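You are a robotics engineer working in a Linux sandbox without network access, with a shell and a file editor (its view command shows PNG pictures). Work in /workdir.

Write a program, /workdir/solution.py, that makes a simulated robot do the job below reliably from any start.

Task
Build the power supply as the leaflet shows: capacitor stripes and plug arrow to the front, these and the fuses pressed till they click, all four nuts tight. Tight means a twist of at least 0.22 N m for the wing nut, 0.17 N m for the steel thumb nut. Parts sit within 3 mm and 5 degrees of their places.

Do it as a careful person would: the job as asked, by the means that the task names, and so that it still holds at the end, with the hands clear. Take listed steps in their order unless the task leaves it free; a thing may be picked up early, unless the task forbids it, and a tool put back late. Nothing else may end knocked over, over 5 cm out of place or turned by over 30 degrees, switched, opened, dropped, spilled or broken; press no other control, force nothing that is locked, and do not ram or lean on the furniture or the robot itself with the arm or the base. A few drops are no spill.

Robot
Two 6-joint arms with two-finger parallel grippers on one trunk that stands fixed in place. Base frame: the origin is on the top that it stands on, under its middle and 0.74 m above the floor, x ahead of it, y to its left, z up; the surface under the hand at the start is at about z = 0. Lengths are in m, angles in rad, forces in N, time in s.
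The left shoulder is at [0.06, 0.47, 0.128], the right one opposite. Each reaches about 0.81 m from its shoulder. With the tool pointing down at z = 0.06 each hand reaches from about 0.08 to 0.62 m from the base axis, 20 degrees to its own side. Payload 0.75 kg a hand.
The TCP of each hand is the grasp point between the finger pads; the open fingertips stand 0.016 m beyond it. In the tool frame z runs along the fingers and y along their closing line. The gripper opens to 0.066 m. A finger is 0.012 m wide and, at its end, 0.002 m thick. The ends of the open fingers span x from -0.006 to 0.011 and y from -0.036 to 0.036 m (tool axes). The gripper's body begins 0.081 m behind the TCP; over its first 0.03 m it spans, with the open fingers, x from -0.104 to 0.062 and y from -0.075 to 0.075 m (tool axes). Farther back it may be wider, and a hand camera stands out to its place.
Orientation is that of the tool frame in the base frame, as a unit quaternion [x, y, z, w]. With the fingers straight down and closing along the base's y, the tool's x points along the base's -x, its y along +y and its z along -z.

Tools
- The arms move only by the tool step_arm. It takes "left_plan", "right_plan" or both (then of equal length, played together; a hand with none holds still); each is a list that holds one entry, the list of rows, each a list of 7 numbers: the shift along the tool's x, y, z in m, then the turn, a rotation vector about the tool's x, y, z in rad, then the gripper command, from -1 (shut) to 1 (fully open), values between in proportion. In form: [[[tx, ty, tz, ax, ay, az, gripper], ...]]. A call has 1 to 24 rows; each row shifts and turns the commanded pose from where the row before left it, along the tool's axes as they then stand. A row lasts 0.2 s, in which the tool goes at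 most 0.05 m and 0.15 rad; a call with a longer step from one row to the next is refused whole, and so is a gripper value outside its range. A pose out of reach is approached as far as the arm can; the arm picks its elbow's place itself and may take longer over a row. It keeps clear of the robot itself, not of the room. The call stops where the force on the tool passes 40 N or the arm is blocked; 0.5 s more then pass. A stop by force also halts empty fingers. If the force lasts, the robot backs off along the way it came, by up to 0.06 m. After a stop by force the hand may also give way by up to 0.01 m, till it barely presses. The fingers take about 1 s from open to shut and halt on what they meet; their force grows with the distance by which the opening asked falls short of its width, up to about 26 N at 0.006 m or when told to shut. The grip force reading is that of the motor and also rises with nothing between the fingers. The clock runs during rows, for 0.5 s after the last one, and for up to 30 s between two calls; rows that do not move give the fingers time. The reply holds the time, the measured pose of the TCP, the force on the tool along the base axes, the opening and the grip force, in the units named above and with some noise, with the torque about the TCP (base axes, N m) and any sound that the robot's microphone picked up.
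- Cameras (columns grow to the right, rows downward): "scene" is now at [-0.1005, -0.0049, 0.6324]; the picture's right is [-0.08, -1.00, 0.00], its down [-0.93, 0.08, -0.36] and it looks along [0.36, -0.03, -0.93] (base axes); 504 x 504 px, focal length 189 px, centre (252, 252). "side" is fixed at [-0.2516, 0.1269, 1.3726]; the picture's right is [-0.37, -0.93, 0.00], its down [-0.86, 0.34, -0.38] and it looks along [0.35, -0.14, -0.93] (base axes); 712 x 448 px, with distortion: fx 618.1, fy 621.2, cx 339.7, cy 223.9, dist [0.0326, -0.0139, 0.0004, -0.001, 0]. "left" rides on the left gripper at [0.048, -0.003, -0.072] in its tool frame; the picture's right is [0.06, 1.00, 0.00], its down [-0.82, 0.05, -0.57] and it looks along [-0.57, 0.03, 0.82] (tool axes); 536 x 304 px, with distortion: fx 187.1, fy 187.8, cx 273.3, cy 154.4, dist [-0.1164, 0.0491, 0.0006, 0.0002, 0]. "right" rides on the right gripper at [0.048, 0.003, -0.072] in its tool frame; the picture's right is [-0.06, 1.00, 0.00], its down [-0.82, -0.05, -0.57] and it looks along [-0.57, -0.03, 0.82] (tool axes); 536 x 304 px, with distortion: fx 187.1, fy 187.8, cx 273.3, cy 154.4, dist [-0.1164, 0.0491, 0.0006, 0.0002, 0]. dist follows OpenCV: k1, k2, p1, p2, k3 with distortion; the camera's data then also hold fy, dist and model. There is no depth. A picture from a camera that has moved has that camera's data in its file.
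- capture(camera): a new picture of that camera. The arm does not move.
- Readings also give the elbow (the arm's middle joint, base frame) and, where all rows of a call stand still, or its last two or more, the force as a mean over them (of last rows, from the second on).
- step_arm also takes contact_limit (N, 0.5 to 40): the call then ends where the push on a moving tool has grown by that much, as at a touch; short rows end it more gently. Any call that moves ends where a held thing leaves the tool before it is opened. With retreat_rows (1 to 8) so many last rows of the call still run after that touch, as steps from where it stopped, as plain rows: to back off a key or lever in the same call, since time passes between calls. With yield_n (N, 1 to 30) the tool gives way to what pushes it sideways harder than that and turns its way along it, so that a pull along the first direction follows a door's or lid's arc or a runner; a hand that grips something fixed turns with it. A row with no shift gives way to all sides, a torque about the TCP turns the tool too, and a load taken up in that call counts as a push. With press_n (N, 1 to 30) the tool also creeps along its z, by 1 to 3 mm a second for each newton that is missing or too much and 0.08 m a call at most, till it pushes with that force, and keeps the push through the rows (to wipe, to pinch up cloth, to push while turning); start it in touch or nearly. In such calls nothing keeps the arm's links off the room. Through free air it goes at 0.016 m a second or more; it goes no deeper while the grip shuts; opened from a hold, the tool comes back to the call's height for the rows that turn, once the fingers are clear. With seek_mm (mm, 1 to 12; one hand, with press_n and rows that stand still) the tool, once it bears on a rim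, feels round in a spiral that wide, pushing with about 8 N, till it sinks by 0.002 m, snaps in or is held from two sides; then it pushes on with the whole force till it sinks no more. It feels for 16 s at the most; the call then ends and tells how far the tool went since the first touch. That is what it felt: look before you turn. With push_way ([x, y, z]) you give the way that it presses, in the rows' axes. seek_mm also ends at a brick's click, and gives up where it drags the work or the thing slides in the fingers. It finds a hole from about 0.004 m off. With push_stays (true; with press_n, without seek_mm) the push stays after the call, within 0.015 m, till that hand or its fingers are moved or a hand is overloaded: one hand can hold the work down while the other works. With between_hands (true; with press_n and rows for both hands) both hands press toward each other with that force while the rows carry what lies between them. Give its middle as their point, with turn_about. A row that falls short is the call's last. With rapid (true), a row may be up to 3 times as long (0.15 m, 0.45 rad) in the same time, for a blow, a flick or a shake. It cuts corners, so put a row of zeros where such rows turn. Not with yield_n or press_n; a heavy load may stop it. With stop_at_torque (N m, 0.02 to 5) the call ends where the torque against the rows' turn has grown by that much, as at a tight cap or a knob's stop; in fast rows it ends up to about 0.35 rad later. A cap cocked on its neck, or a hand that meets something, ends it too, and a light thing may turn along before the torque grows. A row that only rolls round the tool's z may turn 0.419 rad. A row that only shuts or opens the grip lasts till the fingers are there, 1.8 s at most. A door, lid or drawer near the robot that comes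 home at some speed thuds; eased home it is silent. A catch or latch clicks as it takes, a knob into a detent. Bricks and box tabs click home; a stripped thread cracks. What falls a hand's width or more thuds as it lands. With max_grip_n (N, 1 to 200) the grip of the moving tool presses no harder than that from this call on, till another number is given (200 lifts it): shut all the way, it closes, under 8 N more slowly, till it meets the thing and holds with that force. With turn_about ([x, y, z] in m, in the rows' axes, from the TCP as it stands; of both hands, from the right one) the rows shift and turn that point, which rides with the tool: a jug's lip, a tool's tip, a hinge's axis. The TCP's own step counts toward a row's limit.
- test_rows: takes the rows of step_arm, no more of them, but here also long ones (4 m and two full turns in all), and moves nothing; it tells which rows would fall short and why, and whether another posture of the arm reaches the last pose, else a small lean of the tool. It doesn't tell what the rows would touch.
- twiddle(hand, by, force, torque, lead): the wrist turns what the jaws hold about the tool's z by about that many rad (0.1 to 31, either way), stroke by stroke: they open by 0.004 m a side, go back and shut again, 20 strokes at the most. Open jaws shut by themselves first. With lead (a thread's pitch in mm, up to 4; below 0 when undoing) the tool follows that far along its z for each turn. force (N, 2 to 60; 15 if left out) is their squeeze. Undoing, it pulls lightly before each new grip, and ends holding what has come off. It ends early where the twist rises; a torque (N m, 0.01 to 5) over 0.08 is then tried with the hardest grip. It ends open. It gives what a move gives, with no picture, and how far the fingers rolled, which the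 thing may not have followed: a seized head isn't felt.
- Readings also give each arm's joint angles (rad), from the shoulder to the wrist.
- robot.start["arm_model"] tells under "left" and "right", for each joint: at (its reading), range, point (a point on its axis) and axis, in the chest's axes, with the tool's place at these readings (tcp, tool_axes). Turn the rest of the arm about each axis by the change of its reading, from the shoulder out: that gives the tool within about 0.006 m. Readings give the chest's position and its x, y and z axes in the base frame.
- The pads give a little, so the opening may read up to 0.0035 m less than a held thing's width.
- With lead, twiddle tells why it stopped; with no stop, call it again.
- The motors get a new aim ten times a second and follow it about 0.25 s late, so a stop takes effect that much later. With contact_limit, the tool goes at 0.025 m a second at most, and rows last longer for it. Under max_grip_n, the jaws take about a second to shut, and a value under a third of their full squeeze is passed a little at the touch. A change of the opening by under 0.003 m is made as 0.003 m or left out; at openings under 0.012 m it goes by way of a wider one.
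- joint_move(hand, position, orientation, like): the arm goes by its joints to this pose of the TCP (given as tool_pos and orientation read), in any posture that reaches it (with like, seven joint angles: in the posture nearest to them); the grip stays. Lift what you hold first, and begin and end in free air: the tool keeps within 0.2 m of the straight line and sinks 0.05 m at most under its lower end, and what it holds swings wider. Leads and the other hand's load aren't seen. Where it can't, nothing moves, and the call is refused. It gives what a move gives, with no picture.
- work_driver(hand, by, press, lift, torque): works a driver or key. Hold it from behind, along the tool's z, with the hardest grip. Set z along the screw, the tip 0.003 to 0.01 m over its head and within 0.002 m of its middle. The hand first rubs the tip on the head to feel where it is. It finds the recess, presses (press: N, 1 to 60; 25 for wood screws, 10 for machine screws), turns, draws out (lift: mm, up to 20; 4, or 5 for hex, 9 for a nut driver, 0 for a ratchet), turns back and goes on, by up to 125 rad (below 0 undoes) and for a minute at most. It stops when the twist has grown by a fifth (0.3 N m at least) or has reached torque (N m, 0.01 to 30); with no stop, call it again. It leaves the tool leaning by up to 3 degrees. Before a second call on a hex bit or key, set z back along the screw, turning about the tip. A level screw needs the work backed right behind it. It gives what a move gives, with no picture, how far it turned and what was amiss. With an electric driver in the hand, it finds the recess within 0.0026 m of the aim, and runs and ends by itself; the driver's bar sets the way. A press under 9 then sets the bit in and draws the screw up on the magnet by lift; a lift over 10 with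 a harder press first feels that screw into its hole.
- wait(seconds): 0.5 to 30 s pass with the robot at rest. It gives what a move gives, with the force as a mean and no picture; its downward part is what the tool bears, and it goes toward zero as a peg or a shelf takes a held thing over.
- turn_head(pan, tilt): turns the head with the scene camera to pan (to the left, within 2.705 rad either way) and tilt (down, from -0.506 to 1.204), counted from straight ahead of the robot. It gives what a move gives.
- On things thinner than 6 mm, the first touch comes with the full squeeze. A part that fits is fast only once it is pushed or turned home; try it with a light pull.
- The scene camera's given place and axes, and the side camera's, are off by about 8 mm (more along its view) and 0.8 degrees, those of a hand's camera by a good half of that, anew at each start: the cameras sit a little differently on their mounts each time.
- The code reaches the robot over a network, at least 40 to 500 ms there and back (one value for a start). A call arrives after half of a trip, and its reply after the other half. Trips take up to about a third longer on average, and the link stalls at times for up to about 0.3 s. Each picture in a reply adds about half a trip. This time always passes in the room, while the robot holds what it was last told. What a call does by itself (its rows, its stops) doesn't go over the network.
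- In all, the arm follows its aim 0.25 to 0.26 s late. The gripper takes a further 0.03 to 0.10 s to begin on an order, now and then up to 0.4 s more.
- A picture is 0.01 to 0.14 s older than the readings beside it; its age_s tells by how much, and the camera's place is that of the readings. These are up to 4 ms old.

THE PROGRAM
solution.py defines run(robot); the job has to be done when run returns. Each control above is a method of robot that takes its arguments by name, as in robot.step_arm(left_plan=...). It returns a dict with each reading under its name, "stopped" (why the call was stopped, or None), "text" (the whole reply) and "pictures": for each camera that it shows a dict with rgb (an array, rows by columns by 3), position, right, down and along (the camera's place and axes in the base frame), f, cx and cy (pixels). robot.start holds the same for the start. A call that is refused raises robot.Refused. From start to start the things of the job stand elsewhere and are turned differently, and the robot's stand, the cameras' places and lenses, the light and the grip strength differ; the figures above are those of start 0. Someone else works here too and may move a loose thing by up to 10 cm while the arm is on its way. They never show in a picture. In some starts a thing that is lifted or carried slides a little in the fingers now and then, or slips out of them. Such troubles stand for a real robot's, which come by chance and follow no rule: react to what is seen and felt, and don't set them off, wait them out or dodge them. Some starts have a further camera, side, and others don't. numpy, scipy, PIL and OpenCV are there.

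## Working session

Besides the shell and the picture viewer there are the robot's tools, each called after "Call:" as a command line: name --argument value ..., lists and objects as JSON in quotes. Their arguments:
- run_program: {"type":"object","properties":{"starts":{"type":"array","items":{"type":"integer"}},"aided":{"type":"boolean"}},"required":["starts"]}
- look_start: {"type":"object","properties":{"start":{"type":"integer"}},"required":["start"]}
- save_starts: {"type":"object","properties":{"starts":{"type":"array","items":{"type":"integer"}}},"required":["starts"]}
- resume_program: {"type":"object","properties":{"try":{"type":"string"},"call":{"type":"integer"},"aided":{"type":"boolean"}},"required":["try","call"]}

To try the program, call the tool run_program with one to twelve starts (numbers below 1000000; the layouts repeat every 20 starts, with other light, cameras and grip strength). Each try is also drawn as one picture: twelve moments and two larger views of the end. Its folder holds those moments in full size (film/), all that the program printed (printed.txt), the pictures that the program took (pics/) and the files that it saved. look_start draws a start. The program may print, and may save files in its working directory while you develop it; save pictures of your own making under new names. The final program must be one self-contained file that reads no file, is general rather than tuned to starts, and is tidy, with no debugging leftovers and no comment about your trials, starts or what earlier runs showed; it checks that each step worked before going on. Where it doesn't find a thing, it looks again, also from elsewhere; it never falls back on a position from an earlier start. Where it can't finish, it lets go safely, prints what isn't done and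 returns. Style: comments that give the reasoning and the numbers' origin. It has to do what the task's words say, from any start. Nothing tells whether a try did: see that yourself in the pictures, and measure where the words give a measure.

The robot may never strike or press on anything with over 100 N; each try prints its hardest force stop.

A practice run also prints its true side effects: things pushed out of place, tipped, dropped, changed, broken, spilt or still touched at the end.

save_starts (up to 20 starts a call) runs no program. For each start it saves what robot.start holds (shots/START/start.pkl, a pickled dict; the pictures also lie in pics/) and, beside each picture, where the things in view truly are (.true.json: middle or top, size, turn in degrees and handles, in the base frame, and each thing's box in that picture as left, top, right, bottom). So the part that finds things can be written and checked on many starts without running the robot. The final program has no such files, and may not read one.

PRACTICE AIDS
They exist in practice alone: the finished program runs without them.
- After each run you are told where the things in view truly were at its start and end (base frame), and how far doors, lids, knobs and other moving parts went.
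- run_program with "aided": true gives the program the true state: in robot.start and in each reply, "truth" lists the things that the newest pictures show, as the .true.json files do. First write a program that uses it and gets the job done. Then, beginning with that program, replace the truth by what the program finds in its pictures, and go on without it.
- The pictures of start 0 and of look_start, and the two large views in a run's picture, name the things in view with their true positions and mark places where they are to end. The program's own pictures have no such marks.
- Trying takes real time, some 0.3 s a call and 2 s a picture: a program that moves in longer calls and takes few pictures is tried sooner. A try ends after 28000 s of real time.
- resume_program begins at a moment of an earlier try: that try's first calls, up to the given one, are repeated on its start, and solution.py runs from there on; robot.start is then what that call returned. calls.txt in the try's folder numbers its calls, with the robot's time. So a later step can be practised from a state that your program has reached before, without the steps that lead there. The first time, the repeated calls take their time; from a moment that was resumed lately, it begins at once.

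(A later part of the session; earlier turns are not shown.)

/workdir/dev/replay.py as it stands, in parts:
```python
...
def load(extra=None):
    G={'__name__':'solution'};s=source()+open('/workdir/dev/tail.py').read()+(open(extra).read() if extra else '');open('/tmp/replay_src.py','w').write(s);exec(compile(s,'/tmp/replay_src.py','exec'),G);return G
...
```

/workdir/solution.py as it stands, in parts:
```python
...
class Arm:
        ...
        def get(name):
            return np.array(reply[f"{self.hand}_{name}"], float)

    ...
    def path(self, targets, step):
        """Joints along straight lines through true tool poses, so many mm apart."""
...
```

```bash
cd /workdir && cat > dev/speed.py <<'E'
import sys,os,pickle
d=f'/workdir/runs/{sys.argv[1]}';s,L=pickle.load(open(d+'/log.pkl','rb'))
P=sorted([f for f in os.listdir(d+'/pics') if f.endswith('png') and not f.startswith('000')],key=lambda f:int(f.split('_')[0]))
T=[];t=0
for i,(n,k,o) in enumerate(L):
    t=o.get('time_s',t)
    if n=='capture':T.append((i,t))
m=[os.path.getmtime(f'{d}/pics/{p}') for p in P];t0=os.path.getmtime(d+'/solution.py')
print([(T[i][0],int(T[i][1]),int(m[i]-t0)) for i in range(0,min(len(T),len(m)),max(1,len(T)//14))],len(T),int(os.path.getmtime(d+'/log.pkl')-t0))
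E
for r in 013_start3 013_start5 013_start2 008_start0 012_start3; do python3 dev/speed.py $r; done; f() { grep '^\[' runs/$1/said.txt | sed 's/^\[\([0-9]*\) [0-9]*s\]/\1/' | tr -s ' '; }; f 013_start5 | awk '/== wing/{n++} /== spacer/{n=9} n==2' | grep -v 'down\|over' | head -18| cut -c1-130;  f 013_start5 | grep tight | awk '{printf "%s(%s) ",$4,$5}'; echo; f 013_start5 | awk '/== fuse/{n++} n>=1' | grep '==\|push\|heard\|tips\|hold (' | cut -c1-70
```

```text
[(2, 7, -1798949021), (42, 106, -1798949021), (109, 194, -1798949021), (191, 307, -1798949021), (247, 382, -1798949021), (328, 506, -1798949021), (422, 651, -1798949021), (507, 777, -1798949021), (572, 865, -1798949021), (630, 948, -1798949021), (723, 1101, -1798949021), (815, 1250, -1798949021), (882, 1338, -1798949021), (938, 1415, -1798949021), (994, 1486, -1798949021)] 283 5688
[(2, 6, -1798949021), (38, 71, -1798949021), (90, 160, -1798949021), (153, 242, -1798949021), (208, 316, -1798949021), (282, 425, -1798949021), (367, 549, -1798949021), (424, 622, -1798949021), (481, 694, -1798949021), (528, 756, -1798949021), (615, 896, -1798949021), (703, 1036, -1798949021), (758, 1107, -1798949021), (819, 1188, -1798949021), (868, 1248, -1798949021)] 262 5344
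[(2, 6, -1798949021), (12, 22, -1798949021), (22, 36, -1798949021), (32, 53, -1798949021), (42, 90, -1798949021), (53, 101, -1798949021), (77, 126, -1798949021), (88, 136, -1798949021), (111, 161, -1798949021), (122, 171, -1798949021), (148, 200, -1798949021), (159, 211, -1798949021), (184, 237, -1798949021), (196, 250, -1798949021), (210, 265, -1798949021), (231, 286, -1798949021)] 80 814
[(2, 5, -1798941166), (12, 22, -1798941166), (22, 37, -1798941166), (32, 54, -1798941166), (42, 98, -1798941166), (56, 112, -1798941166), (79, 136, -1798941166), (98, 158, -1798941166), (112, 174, -1798941166), (135, 198, -1798941166), (147, 211, -1798941166), (171, 238, -1798941166), (186, 259, -1798941166), (198, 271, -1798941166), (221, 296, -1798941166)] 75 868
[(2, 6, -1798946345), (14, 29, -1798946345), (26, 51, -1798946345), (38, 73, -1798946345), (53, 125, -1798946345), (73, 151, -1798946345), (95, 183, -1798946345), (109, 201, -1798946345), (132, 233, -1798946345), (146, 252, -1798946345), (166, 280, -1798946345), (184, 306, -1798946345), (200, 326, -1798946345), (213, 501, -1798946345), (231, 523, -1798946345)] 85 1707
321 ===== wing nut
329 shut 30.7 [ 0.07 -1.25 17.51] [0.4 0.16 1.06] 32.1
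330 taken True [-1.29 -0.19 17.36]
332 lifted True 30.7 [-1.29 -0.21 17.31] [ 0.02 0.05 -0.05]
335 hold True 30.7 [-1.31 -0.21 17.1 ] [-0.07 0.04 0.14]
337 hold (True, 'slid') 30.7 [-1.3 -0.23 16.73] [-0.95 -0.46 0.13]
339 hold (True, 'slid') 30.7 [-1.26 -0.05 10.28] [ 3.16 -0.3 -0.3 ]
340 nut 6.7 [ 0.41 -1.13 10.1 ] [ 1.2 -2.6 2.3] [ 0.07 0.12 -0.03]
341 nut 3.7 [ 0.5 -1.39 8.09] [0. 0.8 8.1] [0.14 0.01 0.01]
342 nut 1.7 [ 0.48 -1.55 6.78] [-1.3 1.1 8.4] [ 0.13 0.03 -0.03]
344 >> stopped in row 4 (left hand): the torque grew by the amount asked; the commanded pose is now the measured one
344 roll 0 1.71 [-0.78 -1.44 5.52] [ 0.8 -1.3 2.9] -0.1 29.2
345 tight 1.69 0.08 29.2
346 tight 1.62 0.1 29.2
347 tight 1.56 0.06 29.2
348 tight 1.5 0.12 29.2
349 tight 1.44 0.1 29.2
350 tight 1.38 0.17 29.2
0.11(31.8) 0.03(31.4) -0.04(12.6) 0.03(12.6) 0.04(12.6) 0.05(12.6) 0.07(12.6) 0.08(12.6) 0.05(12.6) 0.08(12.6) 0.08(12.6) 0.07(12.6) 0.05(12.6) 0.05(12.6) 0.08(29.2) 0.1(29.2) 0.06(29.2) 0.12(29.2) 0.1(29.2) 0.17(29.2) 0.11(29.2) 0.14(29.2) 0.17(29.2) 0.1(29.2) 0.17(29.2) 0.13(29.2) 0.15(29.2) 0.12(29.2) 0.1(21.5) 0.22(21.5) 0.22(21.5) 0.11(21.1) -0.14(18.9) -0.1(18.5) -0.13(17.8) 0.27(18.1) 0.3(17.8) 0.03(16.6) 0.05(15.5) 0.05(14.4) 0.12(13.7) 0.11(12.9) 0.19(21.8) 0.21(21.8) 0.21(21.8) 0.23(21.8) 0.09(21.5) -0.02(17.8) 0.3(17.8) 0.33(17.8) 0.07(16.3) 0.11(15.2) 0.13(14.1) 0.16(13.3) 0.21(12.9) 0.02(10.4) 
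687 ===== fuse
702 hold (True, 'slid') 5.2 [ 1.42 0.42 19.13] [ 0.13 1.08 -0.11]
704 hold (True, 'slid') 5.2 [ 1.42 0.36 20.64] [ 0.18 3.66 -0.64]
710 push 5 [ 0.41 -0.09 -1.34] [-2.03 -4.34 4.52]
712 push 10 [ 0.43 -0.36 -3.08] [ 2.15 3.06 10.03]
714 >> heard: snap
714 push 15 [ 0.43 -0.07 -6.99] [ 1.43 2.12 15.64]
716 push 20 [ 0.72 0.27 -8.24] [ 1.48 2.61 23.46]
725 tips 0 [0.57 0.81 3.61] [1.69 2.49 9.28]
726 tips 10 [0.49 0.7 3.78] [ 2.24 4.03 13.56]
727 tips 18 [0.54 0.83 3.63] [-0.53 -0.77 17.17]
728 tips 26 [0.61 0.62 3.63] [ 1.71 4.51 30.56]
731 ===== fuse
754 push 5 [0.43 0.98 6.28] [0.93 1.61 6.67]
756 push 10 [0.5 0.75 4.74] [ 2.24 4.53 12.06]
758 push 15 [0.42 0.02 1.66] [ 1.09 2.03 14.94]
760 push 20 [ 0.59 -0.43 -1.02] [ 1.76 3.16 18.99]
769 tips 0 [0.83 0.03 4.85] [-0.28 -0.61 6.94]
770 tips 10 [0.79 0.09 4.8 ] [-0.84 -2.17 9.93]
771 tips 18 [0.84 0.12 4.72] [-1.77 -3.22 19.43]
772 >> heard: snap
772 tips 26 [0.91 0.39 2.9 ] [ 1.85 4.19 28.57]
775 ===== capacitor
797 push 5 [0.4 0.66 1.2 ] [-0.03 0.52 8.47]
799 push 10 [0.34 0.55 1.11] [ 1.21 1.78 13.01]
801 push 15 [0.3 0.45 1.08] [ 0.34 0.67 16.79]
803 push 20 [0.23 0.46 0.8 ] [ 1.37 1.87 20.01]
812 tips 0 [ 0.19 -0.03 1.58] [-2.19 -4.16 -0.15]
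813 tips 10 [-0.01 -0.06 1.36] [3.69 5.85 6.68]
814 tips 18 [-0.36 -0.34 1.16] [ 2.04 3.4 13.52]
815 >> heard: snap
815 tips 26 [-0.18 0.12 0.18] [-1.03 -2.39 22.78]
818 ===== capacitor
838 push 5 [-0.05 0.18 1.11] [-2.06 -2.23 1.77]
840 push 10 [0.01 0.07 0.85] [3.58 5.71 6.36]
842 push 15 [0.1 0.07 0.79] [ 3.08 5.11 12.23]
844 >> heard: snap
844 push 20 [ 0.61 0.3 -0.26] [-1.68 -1.34 18.01]
853 tips 0 [ 0.43 -0.52 1. ] [-1.88 -2.37 0.08]
854 tips 10 [ 0.18 -0.72 0.23] [-2.35 -3.71 9.83]
855 tips 18 [ 0.3 -0.87 0.19] [ 0.59 0.08 19.56]
856 tips 26 [ 0.26 -0.79 0.2 ] [-0.89 -2.66 29.6 ]
859 ===== plug
880 push 5 [0.1 0.08 5.15] [-0.83 -1.32 8. ]
882 push 10 [0.1 0.07 4.98] [-0.51 -0.67 9.18]
884 push 15 [0.27 0.24 3.23] [-1.1 -1.4 15.59]
886 >> heard: snap
886 push 20 [0.32 0.21 0.05] [ 1.95 4.54 16.05]
895 tips 0 [ 0.6 -0.42 0.22] [1.28 1.61 7.94]
896 tips 10 [ 0.7 -0.3 0.24] [ 0.16 1.03 10.8 ]
897 tips 18 [ 0.66 -0.38 0.11] [ 0.16 -0.6 17.18]
898 tips 26 [ 0.71 -0.68 -0.07] [ 0.51 -1. 30.79]
```

```bash
cd /workdir && wc -l src/* dev/* && cat src/a_base.py src/b_shape.py
```

```text
       62 src/a_base.py
       69 src/b_shape.py
      208 src/c_kinds.py
       74 src/d_view.py
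      236 src/e_arm.py
      240 src/f_world.py
      111 src/g_bench.py
      172 src/h_hands.py
        3 src/z_run.py
  1618729 dev/A3.pkl
      157 dev/ba.py
       33 dev/base0.py
        9 dev/build.py
        7 dev/calls.py
       55 dev/geofit.py
       39 dev/joints.py
       28 dev/kin0.py
       14 dev/mont.py
       18 dev/ortho.py
       42 dev/replay.py
        9 dev/speed.py
       33 dev/tail.py
  1620348 total
import cv2
import numpy as np
from scipy.spatial.transform import Rotation

# ---------------------------------------------------------------------------------------------
# Poses. Lengths are in mm throughout; only the calls to the robot are in m.
# ---------------------------------------------------------------------------------------------
X, Y, Z = np.eye(3)
DOWN = np.diag([-1.0, 1.0, -1.0])  # fingers straight down, closing along the base's y


class Failed(Exception):
    """A step that could not be brought to its end."""


def turn(vector):
    return cv2.Rodrigues(np.asarray(vector, float))[0]


def turn_of(matrix):
    return Rotation.from_matrix(matrix).as_rotvec()


def pose(place=(0, 0, 0), axes=np.eye(3)):
    result = np.eye(4)
    result[:3, :3], result[:3, 3] = axes, place
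    return result


def inverse(frame):
    return pose(-frame[:3, 3] @ frame[:3, :3], frame[:3, :3].T)


def carry(frame, points):
    """Points given in a frame, in the frame's parent."""
    return np.asarray(points, float) @ frame[:3, :3].T + frame[:3, 3]


def nudged(frame, step):
    """The frame shifted and turned by six numbers along its own axes."""
    return frame @ pose(step[:3], turn(step[3:]))


def heading(frame):
    return np.arctan2(frame[1, 0], frame[0, 0])


def wrapped(angle, period=2 * np.pi):
    return (angle + period / 2) % period - period / 2


def length(vectors):
    return np.linalg.norm(vectors, axis=-1)


def unit(vectors):
    return vectors / (length(vectors)[..., None] + 1e-12)


def dot(a, b):
    return (a * b).sum(-1)


# ---------------------------------------------------------------------------------------------
# What the parts look like.
# ---------------------------------------------------------------------------------------------
# A cue weighs log red, green and blue, so that it does not depend on the exposure. It falls
# from the inner side of an edge to the outer one.
LIGHT = np.array([0.34, 0.33, 0.33])
WARM = np.array([1.0, 0.0, -1.0])  # anything against the blue tray
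RED = np.array([1.0, -1.0, 0.0])
GREEN = np.array([-0.3, 1.0, -0.7])
YELLOW = np.array([-0.2, 1.0, -0.8])
BRASS = np.array([-0.55, 1.0, -0.45])  # against blue, grey and copper alike
ANY, FAR, NEAR = 0, -1, 1  # an edge counts always, or only on the side away from / toward the camera


class Shape:
    """A kind of thing in its own frame (z up): edges to measure it by, solids that hide and block."""

    def __init__(self):
        self.edges = np.zeros((0, 15))  # point, tangent, outward, cue, rod radius, side, curve number
        self.solids = np.zeros((0, 7))  # middle, half sizes, 1 for an upright cylinder / 0 for a box
        self.curves = 0

    def _curve(self, points, tangent, outward, cue, radius, side):
        rows = np.zeros((len(points), 15))
        rows[:, :3], rows[:, 3:6], rows[:, 6:9] = points, tangent, outward
        rows[:, 9:] = *cue, radius, side, self.curves
        self.edges = np.vstack([self.edges, rows])
        self.curves += 1

    def line(self, a, b, outward, cue, side=ANY, radius=0.0):
        span = np.subtract(b, a, dtype=float)
        points = np.linspace(a, b, int(3 + length(span) / 4))
        self._curve(points, unit(span), outward, cue, radius, side)

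    def rod(self, a, b, radius, cue):
        """The two outlines of a cylinder, which move round it with the view."""
        self.line(a, b, 0, cue, radius=radius)
        self.line(b, a, 0, cue, radius=radius)

    def ring(self, middle, radius, cue, side=ANY):
        angle = np.linspace(0, 2 * np.pi, int(14 + 1.5 * radius), endpoint=False)
        outward = np.c_[np.cos(angle), np.sin(angle), 0 * angle]
        self._curve(middle + radius * outward, np.cross(Z, outward), outward, cue, 0, side)

    def frame(self, middle, half_x, half_y, cue, side=ANY, corner=1.5):
        """A level rectangle, without so many mm at each corner."""
        for out, along, reach, half in ((X, Y, half_x, half_y), (Y, X, half_y, half_x)):
            for sign in (1, -1):
                centre, run = middle + sign * reach * out, (half - corner) * along
                self.line(centre - run, centre + run, sign * out, cue, side)

    def box(self, x, y, half_x, half_y, low, high, is_round=0):
        row = x, y, (low + high) / 2, half_x, half_y, (high - low) / 2, is_round
        self.solids = np.vstack([self.solids, row])

    def drum(self, x, y, radius, low, high):
        self.box(x, y, radius, radius, low, high, 1)

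    def seen_from(self, eye):
        """The edge points, their outward directions and which of them count from this eye."""
        point, tangent, outward = self.edges[:, :3], self.edges[:, 3:6], self.edges[:, 6:9]
        radius, side = self.edges[:, 12:13], self.edges[:, 13]
        across = np.cross(tangent, eye - point)
        outward = np.where(radius > 0, unit(across), outward)
        grazing = np.sqrt(np.maximum(1 - (radius / (length(across)[:, None] + 1e-9)) ** 2, 0.1))
        point = point + outward * radius / grazing
        return point, outward, side * dot(eye - point, outward) >= 0
```

```bash
cd /workdir && cat src/c_kinds.py src/d_view.py
```

```text
class Kind(Shape):
    """A shape with what is needed to find it and to take it.

    count    how many the leaflet lists
    rests    heights of its origin over the tray's floor: on its holder, if it has one, and off it
    radius   of a circle round it, seen from above
    period   the turn about z after which it looks the same (0 if it is round)
    width    what the fingers span; they close along its y
    tips     the height in its frame down to which the fingertips go
    face     the height of the face that it is searched by
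    marks    (cue, region, other region, contrast): the cue is that much higher in the first region
    """

    def __init__(self, name, count, rests, radius, period, width, tips, face, marks):
        super().__init__()
        self.name, self.count, self.rests, self.radius, self.period = name, count, rests, radius, period
        self.width, self.tips, self.face, self.marks = width, tips, face, marks


def band(inner, outer):
    return lambda x, y: (np.hypot(x, y) >= inner) & (np.hypot(x, y) <= outer)


def patch(half_x, half_y, *middles):
    return lambda x, y: np.any([(abs(x - a) <= half_x) & (abs(y - b) <= half_y) for a, b in middles], 0)


# All dimensions below are the kit's own, measured by fitting these edges to close pictures. The
# contrasts are typical ones; a search accepts about half of them.
FLOOR = 5.0  # the tray's floor over the table
BOLTS = [(-37, 72), (37, 72)]  # on the chassis, whose origin is the middle of its plate's top
BOLT_TOP = 40.7
BOARD_PLACE = np.array([0.0, -39.0, 14.0])
CORNERS = [(-53, 53), (53, -53), (53, 53), (-53, -53)]  # the board's holes; the first two get the nuts
STUD_TOPS = [24.0, 24.0, 20.5, 20.5]
BOARD_TOP = 1.8  # on the board, whose origin is the middle of its underside
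FUSE_CLIPS = [(-27, 22), (-27, -22)]
CAPACITOR_RINGS = [(30, 22), (30, -22)]
PLUG_SOCKET = (-48, -14)


def chassis_kind():
    sides, middle = patch(60, 6, (0, 126), (0, -126)), patch(60, 8, (0, 98), (0, -98))
    kind = Kind("chassis", 1, [9], 140, np.pi, 0, 0, 0, [
        (WARM, middle, sides, 0.7),
        (WARM, patch(6, 90, (64, 0)), patch(5, 90, (90, 0)), 0.7),
        (LIGHT, patch(60, 100, (0, 0)), sides, 0.5)])
    kind.line((76.6, -88, 0), (76.6, 88, 0), X, WARM, FAR)
    kind.line((-76.6, -105, 0), (-76.6, 105, 0), -X, LIGHT, FAR)
    kind.line((-76.5, -105, 20.4), (-76.5, 105, 20.4), -X, LIGHT, NEAR)  # the front panel's top
    for sign in (1, -1):
        kind.line((-55, sign * 111.6, 0), (55, sign * 111.6, 0), sign * Y, WARM, FAR)
        kind.line((-55, sign * 112, 0), (55, sign * 112, 0), sign * Y, LIGHT, NEAR)
    posts = [(x, y, BOLT_TOP, 2.75) for x, y in BOLTS]
    posts += [(x, y + BOARD_PLACE[1], top, 2.35) for (x, y), top in zip(CORNERS, STUD_TOPS)]
    for x, y, top, radius in posts:
        kind.rod((x, y, 2), (x, y, top - 4), radius, -LIGHT)
        kind.drum(x, y, radius, 0, top)
    kind.box(0, 0, 76.6, 111.6, -9, 0)
    kind.box(-78, 0, 1.5, 112, -9, 20.4)
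    return kind


def board_kind():
    kind = Kind("board", 1, [10, 0], 87, 2 * np.pi, 48, 13, BOARD_TOP, [
        (GREEN, patch(4, 45, (55, 0), (-55, 0)), patch(2, 45, (66, 0), (-66, 0)), 0.5),
        (GREEN, patch(45, 4, (0, 55), (0, -55)), patch(45, 2, (0, 66), (0, -66)), 0.5),
        (LIGHT, patch(18, 36, (-38, 0)), patch(18, 36, (30, 0)), 0.4)])
    kind.frame(1.9 * Z, 60.8, 60.8, GREEN, FAR, 4)
    kind.frame(1.0 * Z, 60.8, 60.8, GREEN, NEAR, 4)
    for x, y in CORNERS:
        kind.ring(np.array([x, y, 1.6]), 3.1, -GREEN)
    socket = np.array([*PLUG_SOCKET, 8.8])
    kind.frame(socket, 8.8, 14.8, LIGHT)
    kind.frame(socket, 6.4, 12.4, -LIGHT)
    kind.box(*PLUG_SOCKET, 8.8, 14.8, 0, 8.8)
    for x, y in CAPACITOR_RINGS:
        kind.ring(np.array([x, y, 6.3]), 15.2, -GREEN, FAR)
        kind.drum(x, y, 15.2, 0, 6.3)
    for x, y in FUSE_CLIPS:
        for end in (y - 12.5, y + 12.5):
            kind.box(x, end, 6.5, 3, 0, 9.6)
            for sign in (1, -1):
                kind.line((x + sign * 6.5, end - 2, 9.6), (x + sign * 6.5, end + 2, 9.6), sign * X, -GREEN, FAR)
    kind.box(0, 0, 60.8, 60.8, 1, BOARD_TOP)
    kind.box(0, 0, 7, 24, 0, 32)  # the heat sink, by which it is carried
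    return kind


def washer_kind(name, radius, cue, contrast, edge_cue):
    outside = band(radius + 2, radius + 6)
    kind = Kind(name, 2, [9, 0], radius, 0, 2 * radius, -4, 3, [
        (cue, band(radius - 6, radius - 2), outside, contrast),
        (cue, band(6, 11), outside, contrast)])
    kind.ring(2.9 * Z, radius, edge_cue, FAR)
    kind.ring(2.0 * Z, radius, edge_cue, NEAR)
    kind.ring(2.9 * Z, 3.5, -edge_cue, NEAR)
    kind.drum(0, 0, radius - 0.5, 0, 2.9)
    return kind


def transformer_kind():
    kind = Kind("transformer", 2, [0], 29, 0, 58, 7, 27, [
        (RED, band(16, 24), band(5, 11), 0.7),
        (RED, band(16, 24), band(36, 42), 1.0)])
    kind.ring(27.1 * Z, 3.66, -LIGHT)
    kind.ring(27.1 * Z, 12.9, -WARM)
    kind.ring(25.7 * Z, 27.6, WARM, FAR)
    kind.ring(20.1 * Z, 29.1, RED, NEAR)  # copper over the yellow band
    kind.drum(0, 0, 29, 0, 20)
    kind.drum(0, 0, 25, 0, 25.7)
    return kind


def wing_nut_kind():
    tray = patch(3, 8, (12, 0), (-12, 0))
    kind = Kind("wing nut", 2, [0], 17, np.pi, 34, 4, 9, [
        (LIGHT, band(3.8, 6), band(0, 2.2), 1.0),
        (WARM, band(3.8, 6), tray, 0.6),
        (WARM, patch(1.5, 4, (0, 12), (0, -12)), tray, 0.35)])
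    kind.ring(8.9 * Z, 3.03, -LIGHT)
    kind.ring(8.9 * Z, 6.8, WARM, FAR)
    for end in (1, -1):
        for sign in (1, -1):
            kind.line((sign * 1.45, end * 11, 16.7), (sign * 1.45, end * 15, 16.7), sign * X, WARM)
        kind.box(0, end * 12, 1.45, 5, 2, 16.7)
    kind.drum(0, 0, 6.8, 0, 8.9)
    return kind


def spacer_kind():
    kind = Kind("spacer", 4, [0], 6.5, 0, 13, 2.5, 14, [
        (LIGHT, band(3.5, 5.7), band(0, 2), 1.0),
        (LIGHT, band(3.5, 5.7), band(8, 11), 0.6)])
    kind.ring(14 * Z, 2.8, -LIGHT)
    kind.ring(14 * Z, 6.55, WARM, FAR)
    kind.ring(0.2 * Z, 6.55, WARM, NEAR)
    kind.drum(0, 0, 6.5, 0, 14)
    return kind


def thumb_nut_kind():
    kind = Kind("thumb nut", 2, [0], 12, 0, 24, 3, 14, [
        (LIGHT, band(4, 10), band(0, 1.8), 1.0),
        (WARM, band(8, 10.5), band(14, 18), 0.6)])
    kind.ring(14 * Z, 2.52, -LIGHT)
    kind.ring(14 * Z, 11.6, WARM)
    kind.drum(0, 0, 11.6, 0, 14)
    return kind


def fuse_kind():
    glass, beside = patch(8, 2, (0, 0)), patch(7, 1.5, (0, 6), (0, -6))
    kind = Kind("fuse", 2, [11, 3], 16, np.pi, 6, -3, 1, [
        (LIGHT, glass, beside, 0.45),
        (WARM, glass, beside, 0.5),
        (LIGHT, patch(2, 2, (13, 0), (-13, 0)), patch(2, 2, (20, 0), (-20, 0)), 0.5)])
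    kind.rod((-15, 0, 0), (15, 0, 0), 2.8, LIGHT)
    for sign in (1, -1):
        kind.line((sign * 15.9, -1.2, 2.8), (sign * 15.9, 1.2, 2.8), sign * X, LIGHT)
    kind.box(0, 0, 15.9, 2, -3, 2)
    return kind


def capacitor_kind():
    """Its stripe is on its -x side, so it is the right way round when it lies along the board's axes."""
    kind = Kind("capacitor", 2, [0], 12.5, 2 * np.pi, 25, 24, 40, [
        (LIGHT, band(0, 8.5), band(10.5, 12.2), 0.7),
        (WARM, band(0, 8.5), band(10.5, 12.2), 0.6),
        (LIGHT, patch(1, 2.5, (-11, 0)), band(10.5, 12.2), 0.6)])
    kind.ring(40 * Z, 9.65, LIGHT)
    kind.ring(39.5 * Z, 12.3, -LIGHT, FAR)
    kind.rod((0, 0, 9), (0, 0, 37), 12.3, -LIGHT)
    for sign in (1, -1):
        kind.line((-11.2, sign * 5.45, 9), (-11.2, sign * 5.45, 35), sign * Y, WARM)
    kind.drum(0, 0, 12.3, 0, 39.5)
    return kind


def plug_kind():
    """Its arrow points along its -x."""
    body = patch(4, 2, (0, 8.5), (0, -8.5))
    kind = Kind("plug", 1, [0], 13.5, 2 * np.pi, 24, 10, 22, [
        (RED, body, band(19, 23), 1.0),
        (RED, body, patch(2, 1.5, (1, 0)), 0.6),
        (RED, patch(1, 1, (-3, 3.2), (-3, -3.2)), patch(1, 1, (2.7, 3), (2.7, -3)), 0.45)])
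    kind.frame(22 * Z, 5.7, 11.75, RED, FAR)
    kind.frame(0.4 * Z, 5.7, 11.75, RED, NEAR)
    arrow = np.array([[-4.5, 0, 22], [3.85, -5, 22], [3.85, 5, 22]])
    for a, b in zip(arrow, np.roll(arrow, -1, 0)):
        kind.line(a + 0.15 * (b - a), b - 0.15 * (b - a), unit(np.cross(b - a, Z)), -RED)
    kind.box(0, 0, 5.7, 11.75, 0, 22)
    return kind


CHASSIS, BOARD, TRANSFORMER = chassis_kind(), board_kind(), transformer_kind()
PAD, DISC = washer_kind("pad", 26, RED, 1.2, RED), washer_kind("clamp disc", 23, YELLOW, 0.9, BRASS)
WING_NUT, THUMB_NUT, SPACER = wing_nut_kind(), thumb_nut_kind(), spacer_kind()
FUSE, CAPACITOR, PLUG = fuse_kind(), capacitor_kind(), plug_kind()
# The most telling kinds are searched first, and their places are then ruled out for the others.
LOOSE_KINDS = [BOARD, TRANSFORMER, PAD, DISC, PLUG, THUMB_NUT, CAPACITOR, WING_NUT, SPACER, FUSE]

# A finger as its hand's camera sees it, in the tool's frame with y counted from its inner face.
FINGER_OUTLINE = np.array([[-34, 9, -66], [-19.7, 5.3, -30.7], [-1.8, 0.4, 17.1], [6.6, 1.5, 18.2],
                           [14.3, 17.8, -18], [20.5, 25, -36], [22, 90, -36], [-34, 90, -66]])
TIP = 16.0  # the fingertips stand so far beyond the TCP


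# ---------------------------------------------------------------------------------------------
# Pictures.
# ---------------------------------------------------------------------------------------------
class View:
    """One picture with its lens; a hand's picture also keeps the arm's state."""

    def __init__(self, picture, arm=None):
        self.rgb = picture["rgb"].astype(np.float32)
        self.focal = np.array([picture["f"], picture.get("fy", picture["f"])])
        self.centre = np.array([picture["cx"], picture["cy"]]) - 0.5  # pixel middles are whole numbers
        self.bend = picture.get("dist", np.zeros(5))
        axes = np.array([picture["right"], picture["down"], picture["along"]]).T
        self.told = pose(1000 * np.asarray(picture["position"]), turn(turn_of(axes)))
        self.arm, self.fingers = arm, None
        if arm:
            self.joints, self.opening = arm.joints, arm.opening

    def locate(self):
        """Takes the joints from the camera's told place, which is newer than the last readings."""
        self.joints = self.arm.solve(self.told @ inverse(self.arm.told_mount), self.joints, true=False)
        self.fingers = None

    def pixels(self, points):
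        """Where points of the camera's frame lie in the picture (OpenCV's lens model)."""
        k1, k2, p1, p2, k3 = self.bend
        depth = np.maximum(points[..., 2], 1.0)
        x, y = points[..., 0] / depth, points[..., 1] / depth
        r = x * x + y * y
        gain = 1 + r * (k1 + r * (k2 + r * k3))
        bent = [x * gain + 2 * p1 * x * y + p2 * (r + 2 * x * x), y * gain + p1 * (r + 2 * y * y) + 2 * p2 * x * y]
        return np.stack(bent, -1) * self.focal + self.centre

    def colours(self, pixels):
        grid = np.clip(pixels, -9, 9999).astype(np.float32)
        return np.maximum(cv2.remap(self.rgb, grid, None, cv2.INTER_CUBIC, borderMode=cv2.BORDER_REPLICATE), 0)

    @staticmethod
    def _cell(points):
        """A cell of a 900 x 600 raster without lens bend, in which the fingers' edges are straight."""
        return np.round(points[..., :2] / np.maximum(points[..., 2:], 1.0) * 200 + (450, 300)).astype(np.int32)

    def shows(self, points, pixels):
        """Which points of the camera's frame are inside the picture and clear of the fingers."""
        size = np.array(self.rgb.shape[1::-1])
        clear = (points[..., 2] > 15) & (pixels > 3).all(-1) & (pixels < size - 4).all(-1)
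        if self.arm:
            if self.fingers is None:
                self.fingers = np.zeros((600, 900), np.uint8)
                for sign in (1, -1):
                    outline = (FINGER_OUTLINE + Y * self.opening / 2) * (1, sign, 1)
                    corners = [self._cell(carry(inverse(self.arm.mount()), outline))]
                    cv2.fillPoly(self.fingers, corners, 1)
                    cv2.polylines(self.fingers, corners, True, 1, 5)  # the blur reaches 2 px farther
            cell = np.clip(self._cell(points), 0, (899, 599))
            clear &= self.fingers[cell[..., 1], cell[..., 0]] == 0
        return clear

    def edge_offsets(self, pixels, normals, cues, reach):
        """Per point, how far along its normal the edge with its cue lies, and whether there is one."""
        steps = np.arange(-reach - 2.5, reach + 2.51, 0.5)
        strip = self.colours(pixels[:, None] + normals[:, None] * steps[:, None])
        cue = dot(np.log(strip + 12), cues[:, None])  # 12 grey levels keep the grain of black in bounds
        fall = cue[:, 3:-7] - cue[:, 7:-3]
        sharp = length(strip[:, 4:-6] - strip[:, 6:-4])
        merit = np.maximum(fall, 0) * np.sqrt(sharp) * np.exp(-0.5 * (steps[5:-5] / reach) ** 2)
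        best, each = merit.argmax(1), np.arange(len(pixels))
        # To a fraction of a pixel: the centroid of the slope of the colour that changes there.
        near = strip[each[:, None], best[:, None] + np.arange(1, 10)]
        slope = dot(near[:, :-2] - near[:, 2:], unit(near[:, 2] - near[:, 6])[:, None])
        weight = np.maximum(slope - 0.4 * slope.max(1, keepdims=True), 0) + 1e-9
        offset = steps[best + 5] + weight @ np.arange(-1.5, 1.6, 0.5) / weight.sum(1)
        return offset, (fall[each, best] > 0.09) & (slope.max(1) > 7)
```

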